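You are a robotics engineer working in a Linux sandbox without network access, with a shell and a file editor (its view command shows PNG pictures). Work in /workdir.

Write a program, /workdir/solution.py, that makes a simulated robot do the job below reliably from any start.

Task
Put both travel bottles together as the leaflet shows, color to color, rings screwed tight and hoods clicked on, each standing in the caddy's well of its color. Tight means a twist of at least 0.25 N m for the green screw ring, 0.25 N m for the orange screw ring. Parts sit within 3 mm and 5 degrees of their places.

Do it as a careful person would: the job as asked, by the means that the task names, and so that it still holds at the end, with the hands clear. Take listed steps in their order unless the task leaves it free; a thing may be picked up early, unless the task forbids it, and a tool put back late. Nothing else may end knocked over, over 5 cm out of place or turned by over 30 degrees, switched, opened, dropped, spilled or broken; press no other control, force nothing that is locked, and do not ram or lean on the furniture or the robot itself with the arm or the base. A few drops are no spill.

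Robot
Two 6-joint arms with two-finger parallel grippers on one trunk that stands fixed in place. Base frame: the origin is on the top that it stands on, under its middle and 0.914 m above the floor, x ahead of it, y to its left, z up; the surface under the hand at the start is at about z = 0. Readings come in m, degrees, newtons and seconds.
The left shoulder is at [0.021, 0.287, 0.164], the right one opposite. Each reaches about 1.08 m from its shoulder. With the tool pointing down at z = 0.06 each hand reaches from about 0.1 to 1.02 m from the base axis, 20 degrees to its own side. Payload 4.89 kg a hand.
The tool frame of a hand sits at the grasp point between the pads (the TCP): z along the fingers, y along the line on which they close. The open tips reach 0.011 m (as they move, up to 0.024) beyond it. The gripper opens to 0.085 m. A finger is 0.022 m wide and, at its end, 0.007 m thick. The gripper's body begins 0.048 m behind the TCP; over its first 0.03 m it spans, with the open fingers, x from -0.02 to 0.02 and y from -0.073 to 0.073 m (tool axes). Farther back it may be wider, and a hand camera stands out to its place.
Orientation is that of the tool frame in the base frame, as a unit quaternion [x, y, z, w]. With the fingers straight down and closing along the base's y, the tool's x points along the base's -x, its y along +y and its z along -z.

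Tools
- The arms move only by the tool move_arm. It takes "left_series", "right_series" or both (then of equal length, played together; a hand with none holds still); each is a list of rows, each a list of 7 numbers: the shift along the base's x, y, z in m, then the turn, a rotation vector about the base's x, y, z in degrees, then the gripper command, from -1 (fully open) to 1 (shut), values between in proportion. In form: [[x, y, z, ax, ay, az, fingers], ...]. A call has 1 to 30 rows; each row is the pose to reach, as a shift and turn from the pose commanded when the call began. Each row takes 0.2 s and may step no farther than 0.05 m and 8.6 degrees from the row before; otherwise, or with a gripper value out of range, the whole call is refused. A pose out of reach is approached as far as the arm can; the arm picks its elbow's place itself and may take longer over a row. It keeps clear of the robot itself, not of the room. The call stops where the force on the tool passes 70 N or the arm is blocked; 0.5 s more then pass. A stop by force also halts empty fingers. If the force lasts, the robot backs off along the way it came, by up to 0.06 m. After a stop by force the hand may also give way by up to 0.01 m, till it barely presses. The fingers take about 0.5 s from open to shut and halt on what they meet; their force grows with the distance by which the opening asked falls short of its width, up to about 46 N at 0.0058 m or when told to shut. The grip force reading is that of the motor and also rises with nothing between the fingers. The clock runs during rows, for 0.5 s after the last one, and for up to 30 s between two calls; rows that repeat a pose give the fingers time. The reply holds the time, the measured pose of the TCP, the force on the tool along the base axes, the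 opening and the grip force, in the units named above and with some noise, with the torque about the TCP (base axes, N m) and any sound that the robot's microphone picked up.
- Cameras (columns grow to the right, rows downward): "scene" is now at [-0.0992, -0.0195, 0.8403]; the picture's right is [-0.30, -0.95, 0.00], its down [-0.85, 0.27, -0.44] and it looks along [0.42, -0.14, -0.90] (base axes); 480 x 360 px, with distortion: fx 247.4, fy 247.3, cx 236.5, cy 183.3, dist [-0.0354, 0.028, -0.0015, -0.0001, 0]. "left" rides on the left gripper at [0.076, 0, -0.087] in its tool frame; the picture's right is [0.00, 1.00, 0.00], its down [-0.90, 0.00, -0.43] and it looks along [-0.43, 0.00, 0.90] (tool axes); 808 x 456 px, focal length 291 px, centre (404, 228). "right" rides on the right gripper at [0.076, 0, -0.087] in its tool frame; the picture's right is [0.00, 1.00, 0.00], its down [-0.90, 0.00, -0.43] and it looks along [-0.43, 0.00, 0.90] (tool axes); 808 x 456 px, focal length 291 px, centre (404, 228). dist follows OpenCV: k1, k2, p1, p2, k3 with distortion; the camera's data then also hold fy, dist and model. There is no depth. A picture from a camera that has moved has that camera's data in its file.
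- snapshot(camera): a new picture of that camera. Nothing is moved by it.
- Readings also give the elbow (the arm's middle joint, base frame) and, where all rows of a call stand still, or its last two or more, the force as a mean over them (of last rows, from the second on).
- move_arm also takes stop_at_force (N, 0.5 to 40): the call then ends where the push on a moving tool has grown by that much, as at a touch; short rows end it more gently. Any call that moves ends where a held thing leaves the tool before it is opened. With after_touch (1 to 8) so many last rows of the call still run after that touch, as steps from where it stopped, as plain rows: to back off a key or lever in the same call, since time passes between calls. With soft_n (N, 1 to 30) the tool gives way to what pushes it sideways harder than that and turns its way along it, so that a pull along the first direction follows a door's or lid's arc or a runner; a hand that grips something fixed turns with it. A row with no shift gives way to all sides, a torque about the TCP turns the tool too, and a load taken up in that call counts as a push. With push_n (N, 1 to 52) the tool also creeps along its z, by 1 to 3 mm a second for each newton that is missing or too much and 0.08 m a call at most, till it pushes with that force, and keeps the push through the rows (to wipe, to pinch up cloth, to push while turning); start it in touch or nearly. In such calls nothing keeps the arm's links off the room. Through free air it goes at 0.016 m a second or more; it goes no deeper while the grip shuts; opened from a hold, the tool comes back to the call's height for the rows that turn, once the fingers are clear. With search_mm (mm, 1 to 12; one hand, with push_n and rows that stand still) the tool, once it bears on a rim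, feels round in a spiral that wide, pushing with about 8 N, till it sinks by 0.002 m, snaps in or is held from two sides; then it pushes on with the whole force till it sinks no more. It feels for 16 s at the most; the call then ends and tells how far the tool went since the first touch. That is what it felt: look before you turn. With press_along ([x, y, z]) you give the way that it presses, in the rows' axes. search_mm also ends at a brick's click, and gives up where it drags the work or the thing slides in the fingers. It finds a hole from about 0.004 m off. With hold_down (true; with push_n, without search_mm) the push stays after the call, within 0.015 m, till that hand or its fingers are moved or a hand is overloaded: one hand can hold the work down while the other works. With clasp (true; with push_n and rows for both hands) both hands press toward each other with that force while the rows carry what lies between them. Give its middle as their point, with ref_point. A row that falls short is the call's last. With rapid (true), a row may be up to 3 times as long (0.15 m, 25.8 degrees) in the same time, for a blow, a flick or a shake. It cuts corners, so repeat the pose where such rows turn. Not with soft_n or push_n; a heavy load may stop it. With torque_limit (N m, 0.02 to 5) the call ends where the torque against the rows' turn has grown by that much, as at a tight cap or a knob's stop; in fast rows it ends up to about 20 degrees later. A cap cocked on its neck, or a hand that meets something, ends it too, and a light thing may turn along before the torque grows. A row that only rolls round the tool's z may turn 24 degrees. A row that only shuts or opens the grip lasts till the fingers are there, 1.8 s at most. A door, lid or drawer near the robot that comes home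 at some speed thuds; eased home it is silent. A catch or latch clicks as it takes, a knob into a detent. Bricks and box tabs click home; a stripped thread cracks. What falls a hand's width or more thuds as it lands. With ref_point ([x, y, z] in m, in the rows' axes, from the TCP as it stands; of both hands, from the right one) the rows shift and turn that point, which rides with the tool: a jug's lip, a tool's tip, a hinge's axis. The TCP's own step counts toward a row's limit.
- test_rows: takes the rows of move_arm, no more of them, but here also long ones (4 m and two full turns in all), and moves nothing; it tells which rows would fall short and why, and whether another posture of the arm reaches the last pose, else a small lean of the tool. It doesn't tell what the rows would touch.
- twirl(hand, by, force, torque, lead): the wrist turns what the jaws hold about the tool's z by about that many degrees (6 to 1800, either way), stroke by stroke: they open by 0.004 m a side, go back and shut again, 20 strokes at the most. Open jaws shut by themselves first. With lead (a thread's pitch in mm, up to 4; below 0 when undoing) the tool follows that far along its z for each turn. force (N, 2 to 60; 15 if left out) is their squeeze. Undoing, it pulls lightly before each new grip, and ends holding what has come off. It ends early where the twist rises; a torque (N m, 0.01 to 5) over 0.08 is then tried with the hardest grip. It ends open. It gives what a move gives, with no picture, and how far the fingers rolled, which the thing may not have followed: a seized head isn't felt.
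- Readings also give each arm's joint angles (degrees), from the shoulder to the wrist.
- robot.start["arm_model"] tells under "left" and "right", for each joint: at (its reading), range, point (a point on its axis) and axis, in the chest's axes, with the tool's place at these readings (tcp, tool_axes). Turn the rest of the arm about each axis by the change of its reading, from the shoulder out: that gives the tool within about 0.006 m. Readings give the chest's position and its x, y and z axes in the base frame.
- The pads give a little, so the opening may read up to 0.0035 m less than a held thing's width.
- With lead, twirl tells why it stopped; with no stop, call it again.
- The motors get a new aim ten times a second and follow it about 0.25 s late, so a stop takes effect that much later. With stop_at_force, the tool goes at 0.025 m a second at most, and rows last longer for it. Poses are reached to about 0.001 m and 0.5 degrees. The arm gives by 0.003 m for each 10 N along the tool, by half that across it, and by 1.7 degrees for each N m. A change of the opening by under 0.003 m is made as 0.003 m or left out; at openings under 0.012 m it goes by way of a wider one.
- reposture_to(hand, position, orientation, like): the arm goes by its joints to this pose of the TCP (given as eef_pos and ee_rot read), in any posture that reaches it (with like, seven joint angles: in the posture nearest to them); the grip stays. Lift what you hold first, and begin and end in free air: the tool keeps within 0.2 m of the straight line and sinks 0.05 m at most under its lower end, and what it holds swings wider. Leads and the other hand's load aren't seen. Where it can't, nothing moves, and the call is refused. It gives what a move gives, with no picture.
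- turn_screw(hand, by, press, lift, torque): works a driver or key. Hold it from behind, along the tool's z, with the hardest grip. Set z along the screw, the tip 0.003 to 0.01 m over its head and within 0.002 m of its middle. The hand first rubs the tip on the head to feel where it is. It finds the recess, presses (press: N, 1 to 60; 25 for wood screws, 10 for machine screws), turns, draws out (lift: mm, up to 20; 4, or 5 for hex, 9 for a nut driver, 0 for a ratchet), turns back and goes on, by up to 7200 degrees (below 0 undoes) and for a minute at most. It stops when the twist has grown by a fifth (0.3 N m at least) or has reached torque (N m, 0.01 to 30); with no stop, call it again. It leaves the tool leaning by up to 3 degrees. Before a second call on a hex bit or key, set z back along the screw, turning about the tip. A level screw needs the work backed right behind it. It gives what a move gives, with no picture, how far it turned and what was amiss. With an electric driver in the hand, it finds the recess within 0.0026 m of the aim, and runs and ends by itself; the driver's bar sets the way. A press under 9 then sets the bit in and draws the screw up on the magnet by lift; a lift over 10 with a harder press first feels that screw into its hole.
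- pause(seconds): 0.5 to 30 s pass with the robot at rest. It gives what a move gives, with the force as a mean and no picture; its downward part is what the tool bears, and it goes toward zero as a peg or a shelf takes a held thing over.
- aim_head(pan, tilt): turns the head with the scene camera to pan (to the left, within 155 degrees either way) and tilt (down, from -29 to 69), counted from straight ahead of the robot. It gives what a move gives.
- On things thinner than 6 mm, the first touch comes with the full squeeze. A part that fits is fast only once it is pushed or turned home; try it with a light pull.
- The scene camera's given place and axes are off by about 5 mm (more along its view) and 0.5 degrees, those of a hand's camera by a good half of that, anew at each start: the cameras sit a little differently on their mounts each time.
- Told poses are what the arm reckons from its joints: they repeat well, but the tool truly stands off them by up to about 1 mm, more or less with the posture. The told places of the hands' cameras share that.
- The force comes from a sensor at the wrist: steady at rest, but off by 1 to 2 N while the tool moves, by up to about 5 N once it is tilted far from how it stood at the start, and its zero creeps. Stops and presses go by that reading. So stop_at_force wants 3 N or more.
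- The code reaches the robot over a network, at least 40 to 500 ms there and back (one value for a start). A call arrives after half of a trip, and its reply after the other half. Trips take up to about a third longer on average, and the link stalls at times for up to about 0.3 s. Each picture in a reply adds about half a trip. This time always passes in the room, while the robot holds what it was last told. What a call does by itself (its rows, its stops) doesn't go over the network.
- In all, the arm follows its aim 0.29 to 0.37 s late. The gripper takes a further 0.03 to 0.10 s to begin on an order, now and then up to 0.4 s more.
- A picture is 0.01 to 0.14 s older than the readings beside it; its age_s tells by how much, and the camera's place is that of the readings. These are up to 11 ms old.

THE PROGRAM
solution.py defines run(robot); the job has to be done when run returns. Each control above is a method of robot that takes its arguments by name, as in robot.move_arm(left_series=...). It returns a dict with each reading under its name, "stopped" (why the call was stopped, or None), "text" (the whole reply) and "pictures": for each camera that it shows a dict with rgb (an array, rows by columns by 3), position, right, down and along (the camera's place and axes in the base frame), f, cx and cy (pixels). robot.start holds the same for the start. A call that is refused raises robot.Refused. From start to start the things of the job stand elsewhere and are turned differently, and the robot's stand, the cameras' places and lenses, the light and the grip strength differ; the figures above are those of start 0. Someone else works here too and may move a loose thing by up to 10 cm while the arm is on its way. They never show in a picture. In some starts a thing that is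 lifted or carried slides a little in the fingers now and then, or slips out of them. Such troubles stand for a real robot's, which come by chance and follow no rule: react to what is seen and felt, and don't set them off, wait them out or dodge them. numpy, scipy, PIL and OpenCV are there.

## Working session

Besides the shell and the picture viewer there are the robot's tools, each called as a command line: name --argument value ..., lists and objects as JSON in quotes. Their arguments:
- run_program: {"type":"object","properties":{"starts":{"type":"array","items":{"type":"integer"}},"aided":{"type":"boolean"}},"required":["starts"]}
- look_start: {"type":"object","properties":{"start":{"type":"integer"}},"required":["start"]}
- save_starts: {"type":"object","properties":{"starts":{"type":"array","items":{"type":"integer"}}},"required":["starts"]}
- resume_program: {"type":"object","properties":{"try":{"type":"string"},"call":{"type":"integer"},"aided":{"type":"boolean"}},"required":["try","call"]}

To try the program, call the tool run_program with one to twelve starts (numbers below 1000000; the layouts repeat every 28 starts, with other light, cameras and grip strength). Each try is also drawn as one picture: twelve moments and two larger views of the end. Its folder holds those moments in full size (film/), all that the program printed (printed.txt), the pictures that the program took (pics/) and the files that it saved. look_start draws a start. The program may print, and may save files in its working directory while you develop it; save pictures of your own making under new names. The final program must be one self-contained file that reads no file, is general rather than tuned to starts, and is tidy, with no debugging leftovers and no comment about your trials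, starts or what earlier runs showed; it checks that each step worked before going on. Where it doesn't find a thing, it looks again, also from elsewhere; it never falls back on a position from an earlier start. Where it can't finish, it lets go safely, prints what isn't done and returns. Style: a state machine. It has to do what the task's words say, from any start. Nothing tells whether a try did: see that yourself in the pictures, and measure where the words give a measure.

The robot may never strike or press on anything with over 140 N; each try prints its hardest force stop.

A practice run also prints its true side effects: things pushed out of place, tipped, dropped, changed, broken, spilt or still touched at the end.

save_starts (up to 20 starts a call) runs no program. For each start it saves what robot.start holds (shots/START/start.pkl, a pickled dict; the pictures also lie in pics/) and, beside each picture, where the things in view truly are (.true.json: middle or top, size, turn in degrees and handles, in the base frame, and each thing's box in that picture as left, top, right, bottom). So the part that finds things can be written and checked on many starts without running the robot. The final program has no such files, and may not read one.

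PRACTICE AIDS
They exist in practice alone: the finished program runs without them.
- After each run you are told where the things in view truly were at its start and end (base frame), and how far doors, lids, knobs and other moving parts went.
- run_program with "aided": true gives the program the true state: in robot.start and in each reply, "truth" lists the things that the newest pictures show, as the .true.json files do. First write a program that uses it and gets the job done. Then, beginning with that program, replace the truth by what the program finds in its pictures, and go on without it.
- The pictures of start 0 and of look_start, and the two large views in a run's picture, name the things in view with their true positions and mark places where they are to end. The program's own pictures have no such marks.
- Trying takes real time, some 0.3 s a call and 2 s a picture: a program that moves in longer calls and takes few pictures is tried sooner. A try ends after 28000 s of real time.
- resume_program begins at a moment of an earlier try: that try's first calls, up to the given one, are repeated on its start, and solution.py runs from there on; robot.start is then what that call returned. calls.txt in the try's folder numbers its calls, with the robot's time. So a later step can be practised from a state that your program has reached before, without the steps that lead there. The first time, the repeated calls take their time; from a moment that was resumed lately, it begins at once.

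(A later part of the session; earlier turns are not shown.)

View /workdir/tmp/m.png

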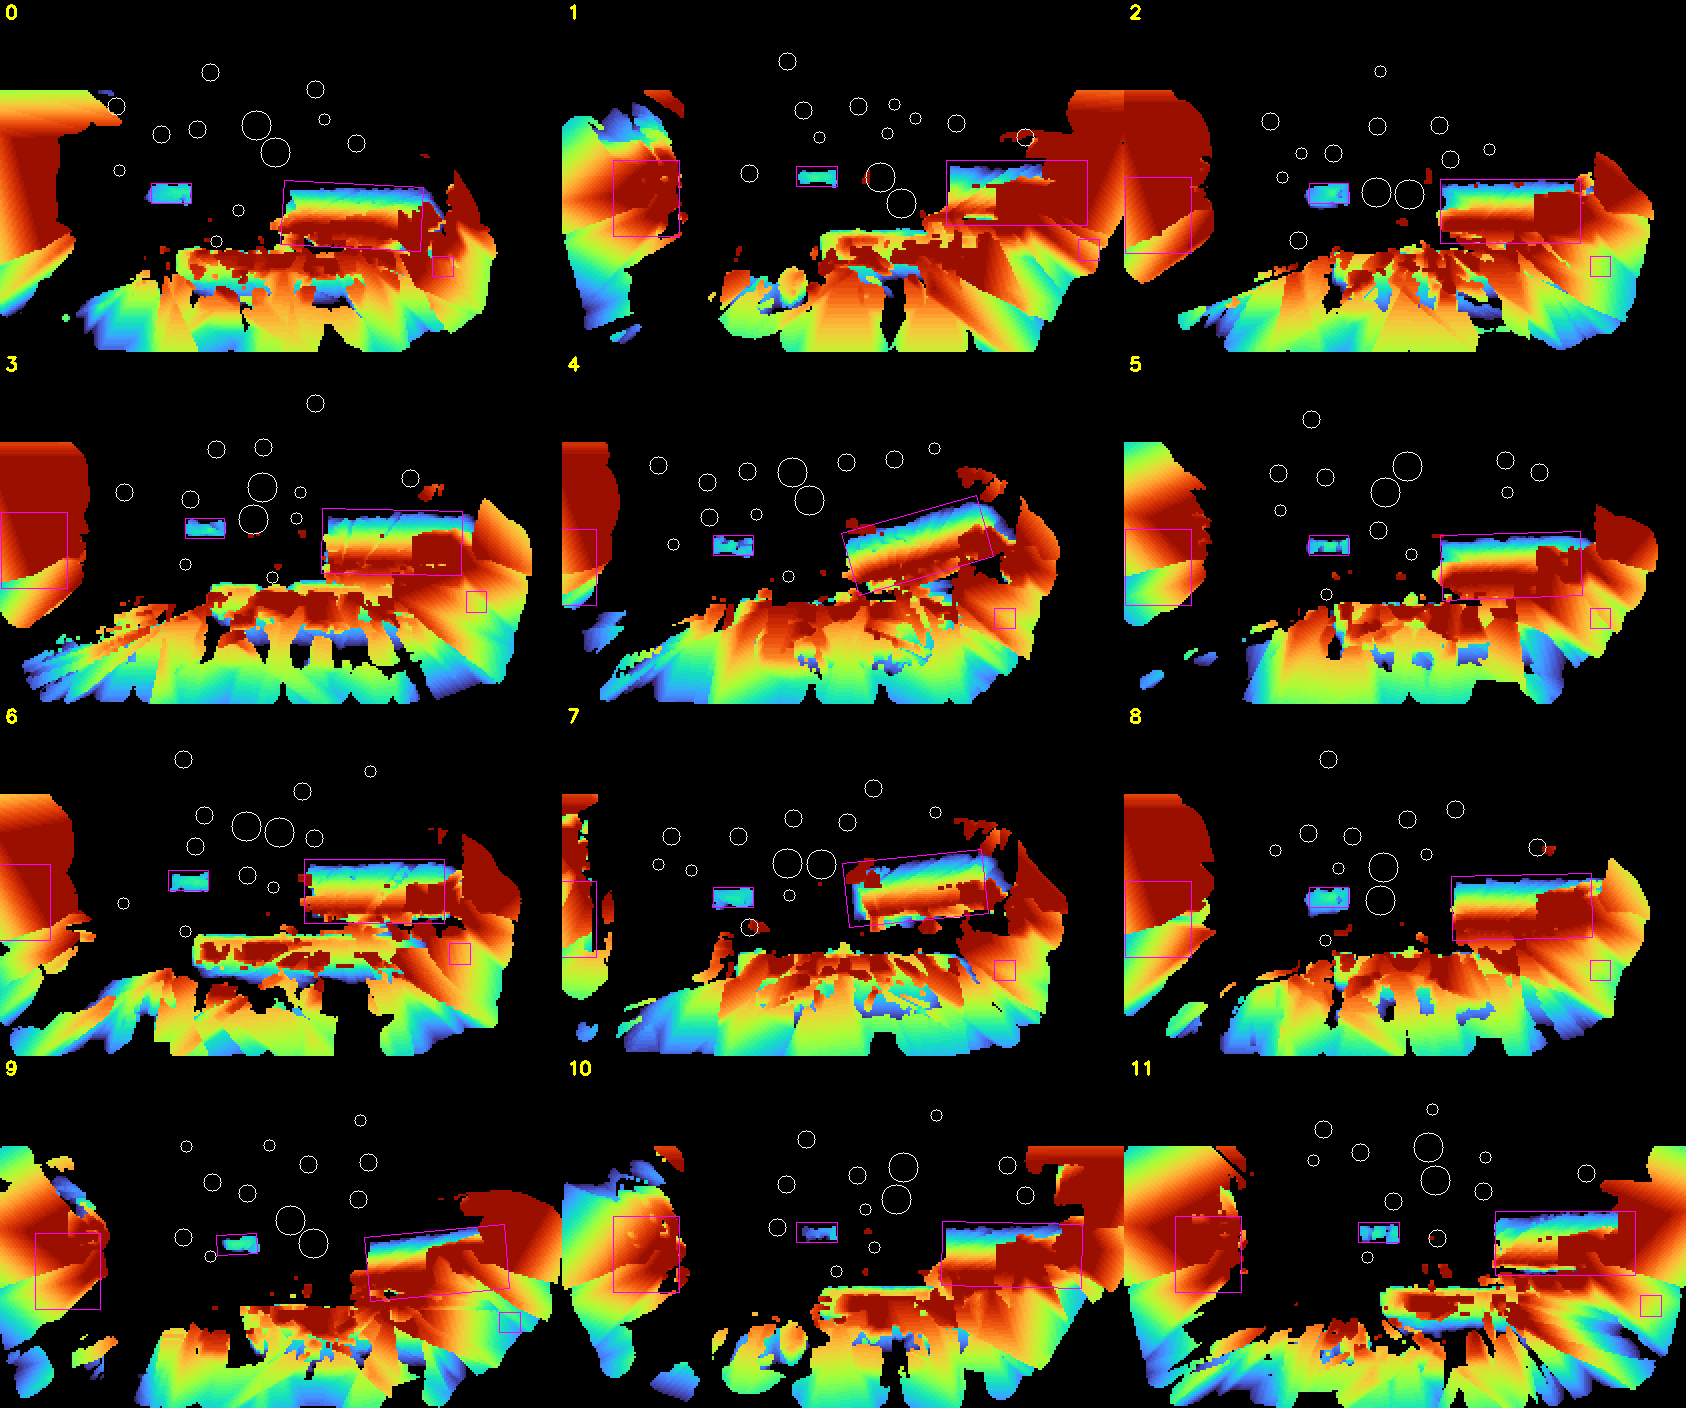

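```bash
cd /workdir; ls runs | tr '\n' ' '; ls runs/014* runs/015*; for r in runs/013* runs/014* runs/015*; do echo == $r; cut -c1-210 $r/printed.txt | tail -n 22; done
```

```text
002_start1 004_start0 005_start0 006_start24 007_start24 008_start24 009_start24 010_start24 011_start24 012_start24 013_start24 014_start24 015_start24 016_start3 017_start0 018_start1 018_start11 018_start19 018_start21 018_start25 018_start26 018_start3 018_start4 018_start5 018_start6 018_start7 018_start8 runs/014_start24:
calls.txt
film
film.png
p00_right.pkl
p01_right.pkl
p02_right.pkl
p03_right.pkl
p04_right.pkl
p05_right.pkl
p06_right.pkl
p07_right.pkl
p08_right.pkl
p09_right.pkl
p10_right.pkl
p11_right.pkl
p12_right.pkl
p13_right.pkl
p14_right.pkl
p15_right.pkl
p16_right.pkl
p17_right.pkl
p18_right.pkl
pics
printed.txt
solution.py

runs/015_start24:
calls.txt
film
film.png
p00_right.pkl
p01_right.pkl
p02_right.pkl
p03_right.pkl
p04_right.pkl
p05_right.pkl
p06_right.pkl
p07_left.pkl
p08_right.pkl
p09_right.pkl
p10_right.pkl
p11_right.pkl
p12_right.pkl
p13_right.pkl
p14_right.pkl
p15_right.pkl
p16_right.pkl
p17_right.pkl
pics
printed.txt
solution.py
== runs/013_start24
raw right [0.3556, 0.0048, 0.132] F [-0.2, -0.3, 0.3] T [0.05, -0.05, 0.0] w 0.0489 50.2 t 139.6 []
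raw right [0.3556, 0.0053, 0.1286] F [-3.3, -3.9, 23.6] T [-0.2, 0.13, 0.05] w 0.0489 50.1 t 143.5 []
     [('bottle caddy', [0.405, 0.003, 0.019], 178.0), ('orange trave', [0.356, 0.005, 0.058], -177.0), ('orange screw', [0.356, 0.006, 0.111], 164.0)] T [-0.19, 0.17, 0.02] F [-2.8, -3.9, 23.2]
raw right [0.3558, 0.0052, 0.129] F [-0.1, -0.1, -0.2] T [0.03, -0.03, 0.0] w 0.0615 0.0 t 147.8 []
raw right [0.3549, 0.0049, 0.1196] F [0.2, -0.1, -0.3] T [0.02, 0.03, 0.0] w 0.0615 0.1 t 150.4 []
raw right [0.3548, 0.0049, 0.1199] F [0.5, -0.1, 0.9] T [0.02, 0.07, 0.0] w 0.0552 51.5 t 152.0 []
raw right [0.3558, 0.0052, 0.1161] F [-2.2, -2.3, 22.5] T [-0.16, 0.18, 0.05] w 0.0549 50.5 t 155.9 []
     [('bottle caddy', [0.405, 0.003, 0.019], 178.0), ('orange trave', [0.356, 0.005, 0.058], -178.0), ('orange screw', [0.356, 0.005, 0.109], -15.0)] T [-0.09, 0.14, 0.01] F [-2.2, -2.7, 22.5]
raw right [0.356, 0.0051, 0.1163] F [0.5, 0.3, 0.0] T [-0.03, 0.07, -0.01] w 0.0621 0.0 t 160.2 []
raw right [0.3552, 0.0048, 0.108] F [0.3, 0.3, -0.2] T [-0.03, 0.06, 0.02] w 0.0621 0.1 t 162.8 []
raw right [0.3552, 0.0049, 0.1082] F [0.5, 0.4, 0.8] T [-0.03, 0.06, 0.01] w 0.0549 50.7 t 164.4 []
raw right [0.356, 0.0054, 0.1047] F [-2.9, -4.1, 21.6] T [-0.09, 0.02, 0.04] w 0.0549 51.0 t 168.3 []
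     [('bottle caddy', [0.405, 0.003, 0.019], 178.0), ('orange trave', [0.356, 0.005, 0.059], -179.0), ('orange screw', [0.356, 0.005, 0.108], 165.0)] T [-0.09, 0.01, 0.03] F [-3.4, -4.4, 22.3]
raw right [0.356, 0.0054, 0.1046] F [-0.1, 0.1, -0.1] T [-0.01, -0.01, 0.0] w 0.0624 0.0 t 172.3 []
raw right [0.3558, 0.0047, 0.0981] F [-0.2, 0.1, 5.5] T [0.01, -0.02, -0.01] w 0.0624 0.0 t 174.9 []
raw right [0.3556, 0.0051, 0.0986] F [-0.2, -1.0, 8.2] T [-0.06, 0.14, 0.0] w 0.0549 50.9 t 176.6 []
raw right [0.3559, 0.0055, 0.0988] F [1.4, -1.2, 1.3] T [0.11, -0.11, -0.04] w 0.0549 50.7 t 178.5 ['stopped in row 6 (right hand): the torque grew by the amount asked; the commanded pose is now the measured on
     [('bottle caddy', [0.405, 0.003, 0.019], 178.0), ('orange trave', [0.356, 0.006, 0.059], 173.0), ('orange screw', [0.356, 0.006, 0.108], 157.0)] T [0.02, -0.1, -0.03] F [1.0, -1.3, 1.0]
== runs/014_start24
raw right [0.3567, 0.0057, 0.124] F [-4.8, -6.0, 39.4] T [-0.28, 0.33, 0.02] w 0.0489 41.6 t 188.2 []
     [('bottle caddy', 0.019, 178.0), ('orange trave', 0.058, 179.0), ('orange screw', 0.107, 173.0)] -58.8
raw right [0.3567, 0.0057, 0.124] F [-4.8, -6.1, 39.5] T [-0.27, 0.33, 0.03] w 0.0489 41.3 t 190.2 []
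     [('bottle caddy', 0.019, 178.0), ('orange trave', 0.058, 179.0), ('orange screw', 0.107, 168.0)] -52.9
raw right [0.3566, 0.0052, 0.1242] F [0.2, -0.3, 1.7] T [0.07, -0.01, -0.01] w 0.0489 40.7 t 192.5 ['stops so far: 1, the hardest at 78 N', 'stopped in row 3 (right hand): the force on the tool passed its limit
     [('bottle caddy', 0.019, 178.0), ('orange trave', 0.059, 179.0), ('orange screw', 0.108, 163.0)] -48.9
raw right [0.3567, 0.0055, 0.124] F [-7.2, -7.0, 37.5] T [-0.18, 0.24, 0.04] w 0.0489 41.2 t 194.7 ['stops so far: 1, the hardest at 78 N']
     [('bottle caddy', 0.019, 178.0), ('orange trave', 0.058, 178.0), ('orange screw', 0.107, 158.0)] -43.1
raw right [0.3567, 0.0057, 0.124] F [-8.1, -7.6, 39.9] T [-0.18, 0.25, 0.14] w 0.0489 41.5 t 196.8 ['stops so far: 1, the hardest at 78 N']
     [('bottle caddy', 0.019, 178.0), ('orange trave', 0.058, 178.0), ('orange screw', 0.107, 152.0)] -37.2
raw right [0.3564, 0.0059, 0.124] F [-7.7, -7.3, 40.0] T [-0.22, 0.37, 0.33] w 0.0489 41.4 t 198.8 ['stops so far: 1, the hardest at 78 N']
     [('bottle caddy', 0.019, 178.0), ('orange trave', 0.058, 175.0), ('orange screw', 0.107, 146.0)] -31.5
raw right [0.3565, 0.0059, 0.1239] F [-7.4, -4.0, 39.8] T [-0.25, 0.29, 0.45] w 0.0489 41.2 t 201.1 ['stops so far: 1, the hardest at 78 N']
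     [('bottle caddy', 0.019, 178.0), ('orange trave', 0.058, 171.0), ('orange screw', 0.107, 140.0)] -25.9
raw right [0.3561, 0.0061, 0.124] F [-9.2, -4.3, 42.1] T [-0.22, 0.21, 0.55] w 0.0489 41.5 t 203.1 ['stops so far: 1, the hardest at 78 N']
     [('bottle caddy', 0.019, 178.0), ('orange trave', 0.058, 166.0), ('orange screw', 0.107, 134.0)] -20.2
raw right [0.3554, 0.0062, 0.1238] F [-8.6, -4.5, 38.9] T [-0.2, 0.27, 0.65] w 0.0489 41.2 t 205.3 ['stops so far: 1, the hardest at 78 N']
     [('bottle caddy', 0.019, 178.0), ('orange trave', 0.058, 160.0), ('orange screw', 0.107, 128.0)] -14.2
raw right [0.3555, 0.006, 0.1239] F [-10.5, -6.0, 41.0] T [-0.16, 0.38, 0.75] w 0.0489 41.1 t 207.4 ['stops so far: 1, the hardest at 78 N']
     [('bottle caddy', 0.019, 178.0), ('orange trave', 0.058, 156.0), ('orange screw', 0.107, 123.0)] -8.4
raw right [0.3557, 0.0058, 0.1239] F [-11.0, -5.9, 43.4] T [-0.33, 0.29, 0.61] w 0.0489 41.7 t 209.4 ['stops so far: 1, the hardest at 78 N']
     [('bottle caddy', 0.019, 178.0), ('orange trave', 0.058, 150.0), ('orange screw', 0.107, 117.0)] -2.5
== runs/015_start24
     [('orange screw r', [0.355, 0.005, 0.108], 151.0, 0), ('orange bottle ', [0.355, 0.004, 0.133], 80.0, 0)] 40.1
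raw right [0.3552, 0.0044, 0.1315] F [0.5, -0.1, 0.0] T [0.03, 0.07, 0.0] w 0.0753 0.0 t 215.2 []
     [('orange screw r', [0.355, 0.005, 0.108], 151.0, 0), ('orange bottle ', [0.355, 0.004, 0.133], 80.0, 0)] 40.1
go [0.355  0.0047 0.21  ] right [0.355, 0.0041, 0.2105] F [0.2, 0.2, -0.4] T [-0.01, 0.03, -0.02] w 0.0753 0.0 t 217.1 []
raw right [0.355, 0.0042, 0.21] F [0.1, 0.1, -0.4] T [0.0, 0.02, -0.01] w 0.0 40.1 t 219.6 []
     [('orange screw r', [0.355, 0.005, 0.108], 151.0, 0), ('orange bottle ', [0.355, 0.004, 0.133], 80.0, 0)] 40.1
go [0.355  0.0047 0.17  ] right [0.3554, 0.0049, 0.1842] F [0.3, 0.2, 1.2] T [-0.01, 0.01, 0.01] w 0.0 41.3 t 222.5 ["stopped in row 2 (right hand): the force on the tool changed by as much as was asked; the co
     [('orange screw r', [0.355, 0.005, 0.108], 151.0, 0), ('orange bottle ', [0.355, 0.005, 0.133], 80.0, 0)] 40.1
go [0.355  0.0047 0.16  ] right [0.3551, 0.0051, 0.1842] F [0.5, 0.2, 2.1] T [-0.03, 0.03, 0.0] w 0.0 40.7 t 224.6 ["stopped in row 1 (right hand): the force on the tool changed by as much as was asked; the com
     [('orange screw r', [0.355, 0.005, 0.107], 151.0, 0), ('orange bottle ', [0.355, 0.005, 0.133], 80.0, 0)] 40.2
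go [0.355  0.0047 0.16  ] right [0.3551, 0.0052, 0.1842] F [0.4, 0.4, 1.7] T [-0.01, -0.03, 0.0] w 0.0 41.2 t 226.7 ["stopped in row 1 (right hand): the force on the tool changed by as much as was asked; the co
     [('orange screw r', [0.355, 0.005, 0.108], 151.0, 0), ('orange bottle ', [0.355, 0.005, 0.133], 80.0, 0)] 40.2
go [0.355  0.0047 0.16  ] right [0.355, 0.0054, 0.1833] F [-0.1, 0.0, 0.1] T [0.01, -0.02, -0.01] w 0.0 40.1 t 228.8 ['heard: snap', "stopped in row 1 (right hand): the force on the tool changed by as much as w
     [('orange screw r', [0.355, 0.005, 0.108], 151.0, 0), ('orange bottle ', [0.355, 0.005, 0.131], 80.0, 0)] 40.2
go [0.355  0.0047 0.16  ] right [0.3548, 0.0051, 0.1832] F [-0.2, 0.4, 1.9] T [-0.01, -0.04, 0.01] w 0.0 41.2 t 231.1 ["stopped in row 1 (right hand): the force on the tool changed by as much as was asked; the 
     [('orange screw r', [0.355, 0.005, 0.107], 151.0, 0), ('orange bottle ', [0.355, 0.005, 0.131], 80.0, 0)] 40.2
go [0.355  0.0047 0.16  ] right [0.3551, 0.0053, 0.1831] F [0.3, 0.0, 3.6] T [0.05, -0.01, -0.01] w 0.0 41.3 t 233.4 ["stopped in row 1 (right hand): the force on the tool changed by as much as was asked; the c
     [('orange screw r', [0.355, 0.005, 0.107], 151.0, 0), ('orange bottle ', [0.355, 0.005, 0.131], 80.0, 0)] 40.1
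go [0.355  0.0047 0.16  ] right [0.3551, 0.005, 0.1831] F [0.4, 0.5, 5.3] T [0.05, -0.06, 0.0] w 0.0 40.9 t 235.8 ["stopped in row 1 (right hand): the force on the tool changed by as much as was asked; the comm
     [('orange screw r', [0.355, 0.004, 0.107], 151.0, 0), ('orange bottle ', [0.355, 0.004, 0.131], 80.0, 0)] 40.1
go [0.355  0.0047 0.25  ] right [0.3544, 0.0044, 0.2492] F [0.1, -0.1, -0.7] T [0.02, 0.02, -0.01] w 0.0849 0.0 t 237.8 []
     [('orange screw r', [0.355, 0.005, 0.108], 151.0, 0), ('orange bottle ', [0.355, 0.005, 0.131], 80.0, 0)] 40.2
```

```bash
cd /workdir; tail -n 32 runs/015*/calls.txt | cut -c1-220; ls tmp
```

```text
117 194.9 s move_arm
118 197.9 s move_arm
119 200.5 s move_arm
120 202.6 s move_arm
121 205.2 s move_arm
122 207.7 s move_arm
123 209.3 s move_arm
124 209.7 s snapshot
125 212.5 s move_arm
126 212.9 s snapshot
127 213.5 s snapshot
128 215.2 s move_arm
129 215.6 s snapshot
130 217.1 s move_arm
131 219.6 s move_arm
132 220.0 s snapshot
133 222.5 s move_arm
134 223.0 s snapshot
135 224.6 s move_arm
136 225.0 s snapshot
137 226.7 s move_arm
138 227.1 s snapshot
139 228.8 s move_arm
140 229.2 s snapshot
141 231.1 s move_arm
142 231.4 s snapshot
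143 233.4 s move_arm
144 233.8 s snapshot
145 235.8 s move_arm
146 236.3 s snapshot
147 237.8 s move_arm
148 238.2 s snapshot
a.png
b.png
cams.pkl
cols.pkl
m.png
m0.png
m12.png
m18.png
m24.png
m6.png
mounts.pkl
mounts2.pkl
t1.py
t10.py
t11.py
t12.py
t13.py
t2.py
t3.py
t4.py
t5.py
t6.py
t7.py
t8.py
t9.py
```

```bash
cd /workdir; tail -n 45 runs/015*/solution.py | cut -c1-230; head -n 30 runs/015*/printed.txt | cut -c1-200
```

```text
import sys; sys.path.insert(0,'/workdir/dev')
from lib import *
def st(a,h,names=('orange screw ring','orange travel bottle','bottle caddy')):
    p=a.snap(h)
    print('    ',[(t['name'][:14],t['centre'],t['yaw'],t['tilt']) for t in p['truth'] if t['name'] in names], a.last[h+'_joint angles'][-1])
def run(robot):
    a=A(robot); h='right'
    O=np.array([0.355,0.0047]); g=1-2*0.04/0.085
    a.raw(h,[[0,0,0,0,0,0,g]]*4+[[0,0,0,0,0,-4*i,g] for i in range(1,27)],push_n=32,torque_limit=0.4); st(a,h)
    a.raw(h,[[0,0,0,0,0,0,g]]*2); st(a,h)
    a.grip(h,0.062); st(a,h)
    a.raw(h,[[0,0,0,0,0,0,a.g[h]]]*2)
    a.grip(h,0.04)
    a.raw(h,[[0,0,0,0,0,0,g]]*8+[[0,0,0,0,0,-1*i,g] for i in range(1,20)],push_n=32,torque_limit=0.3); st(a,h)
    a.grip(h,0.062); st(a,h)
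    a.go(h,[*O,0.25])
    H=('orange screw ring','orange bottle hood')
    pick(a,h,(0.344,-0.272),0.028,0.052)
    a.go(h,[*O,0.25]); a.go(h,[*O,0.165]); st(a,h,H)
    a.go(h,[*O,0.125],stop_at_force=4); st(a,h,H); a.snap('left')
    a.grip(h,0.075); st(a,h,H)
    a.go(h,[*O,0.21]); a.grip(h,0.0); st(a,h,H)
    a.go(h,[*O,0.17],stop_at_force=4); st(a,h,H)
    for F in (8,12,18,25,35,45):
        a.go(h,[*O,0.16],stop_at_force=min(F,40)); st(a,h,H)
    a.go(h,[*O,0.25],g=-1); st(a,h,H)
raw right [0.356, 0.0052, 0.1241] F [-0.3, -0.6, 1.8] T [0.0, -0.06, -0.01] w 0.0489 41.0 t 178.7 ['stopped in row 21 (right hand): the torque grew by the amount asked; the commanded pose is now the m
     [('bottle caddy', [0.405, 0.003, 0.019], 178.0, 0), ('orange travel ', [0.356, 0.005, 0.059], -178.0, 0), ('orange screw r', [0.356, 0.005, 0.108], 152.0, 0)] -36.9
raw right [0.3558, 0.0053, 0.1241] F [0.1, -0.7, 0.3] T [0.01, -0.03, -0.01] w 0.0489 41.1 t 180.7 []
     [('bottle caddy', [0.405, 0.003, 0.019], 178.0, 0), ('orange travel ', [0.356, 0.005, 0.059], -178.0, 0), ('orange screw r', [0.356, 0.005, 0.108], 152.0, 0)] -36.9
raw right [0.3558, 0.0053, 0.1241] F [-0.2, 0.2, -0.1] T [-0.02, -0.02, 0.0] w 0.0621 0.0 t 182.9 []
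     [('bottle caddy', [0.405, 0.003, 0.019], 178.0, 0), ('orange travel ', [0.356, 0.005, 0.059], -178.0, 0), ('orange screw r', [0.356, 0.005, 0.108], 152.0, 0)] -36.9
raw right [0.3558, 0.0053, 0.1241] F [0.0, 0.0, 0.1] T [0.02, 0.0, 0.0] w 0.0621 0.0 t 184.9 []
raw right [0.3558, 0.0053, 0.1243] F [-0.1, -0.1, 2.6] T [-0.03, 0.06, -0.01] w 0.0489 50.1 t 187.3 []
raw right [0.3561, 0.0057, 0.1243] F [-0.1, -0.7, 2.2] T [0.01, 0.04, 0.01] w 0.0489 50.1 t 190.3 ['stopped in row 11 (right hand): the torque grew by the amount asked; the commanded pose is now the m
     [('bottle caddy', [0.405, 0.003, 0.019], 178.0, 0), ('orange travel ', [0.356, 0.005, 0.059], -179.0, 0), ('orange screw r', [0.356, 0.006, 0.108], 151.0, 0)] -36.4
raw right [0.356, 0.0057, 0.1243] F [0.4, 0.1, -0.2] T [0.0, 0.07, 0.0] w 0.0615 0.1 t 192.5 []
     [('bottle caddy', [0.405, 0.003, 0.019], 178.0, 0), ('orange travel ', [0.356, 0.005, 0.059], -179.0, 0), ('orange screw r', [0.356, 0.005, 0.108], 151.0, 0)] -36.4
go [0.355  0.0047 0.25  ] right [0.3547, 0.0043, 0.2497] F [0.3, 0.1, -0.4] T [0.0, 0.05, -0.01] w 0.0615 0.0 t 194.9 []
go [ 0.344 -0.272  0.25 ] right [0.3438, -0.2715, 0.2503] F [-0.1, 0.5, -0.3] T [-0.08, -0.01, -0.01] w 0.0852 0.1 t 197.9 []
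go [ 0.344 -0.272  0.028] right [0.3445, -0.2716, 0.0278] F [0.0, 0.0, 0.4] T [0.01, -0.02, 0.0] w 0.0852 0.1 t 200.5 []
raw right [0.3443, -0.2716, 0.0279] F [0.0, 0.0, 0.7] T [0.04, -0.01, 0.0] w 0.0549 16.5 t 202.6 []
go [ 0.344 -0.272  0.25 ] right [0.344, -0.2723, 0.2501] F [0.1, 0.0, -1.1] T [0.0, 0.01, -0.01] w 0.0549 16.7 t 205.2 []
go [0.355  0.0047 0.25  ] right [0.3543, 0.005, 0.2496] F [-0.1, -0.4, -0.6] T [0.07, -0.03, -0.01] w 0.0549 16.5 t 207.7 []
go [0.355  0.0047 0.165 ] right [0.3561, 0.0048, 0.1647] F [0.3, -0.2, -0.3] T [0.04, 0.03, 0.0] w 0.0567 24.2 t 209.3 []
     [('orange screw r', [0.356, 0.005, 0.108], 151.0, 0), ('orange bottle ', [0.356, 0.005, 0.166], 80.0, 0)] 40.1
go [0.355  0.0047 0.125 ] right [0.3552, 0.0044, 0.1315] F [0.5, 0.2, 1.1] T [0.02, 0.05, 0.01] w 0.0579 31.6 t 212.5 ["stopped in row 1 (right hand): the force on the tool changed by as much as was a
     [('orange screw r', [0.355, 0.005, 0.108], 151.0, 0), ('orange bottle ', [0.355, 0.004, 0.133], 80.0, 0)] 40.1
raw right [0.3552, 0.0044, 0.1315] F [0.5, -0.1, 0.0] T [0.03, 0.07, 0.0] w 0.0753 0.0 t 215.2 []
     [('orange screw r', [0.355, 0.005, 0.108], 151.0, 0), ('orange bottle ', [0.355, 0.004, 0.133], 80.0, 0)] 40.1
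go [0.355  0.0047 0.21  ] right [0.355, 0.0041, 0.2105] F [0.2, 0.2, -0.4] T [-0.01, 0.03, -0.02] w 0.0753 0.0 t 217.1 []
raw right [0.355, 0.0042, 0.21] F [0.1, 0.1, -0.4] T [0.0, 0.02, -0.01] w 0.0 40.1 t 219.6 []
     [('orange screw r', [0.355, 0.005, 0.108], 151.0, 0), ('orange bottle ', [0.355, 0.004, 0.133], 80.0, 0)] 40.1
go [0.355  0.0047 0.17  ] right [0.3554, 0.0049, 0.1842] F [0.3, 0.2, 1.2] T [-0.01, 0.01, 0.01] w 0.0 41.3 t 222.5 ["stopped in row 2 (right hand): the force on the tool changed by as much as was ask
     [('orange screw r', [0.355, 0.005, 0.108], 151.0, 0), ('orange bottle ', [0.355, 0.005, 0.133], 80.0, 0)] 40.1
go [0.355  0.0047 0.16  ] right [0.3551, 0.0051, 0.1842] F [0.5, 0.2, 2.1] T [-0.03, 0.03, 0.0] w 0.0 40.7 t 224.6 ["stopped in row 1 (right hand): the force on the tool changed by as much as was aske
```

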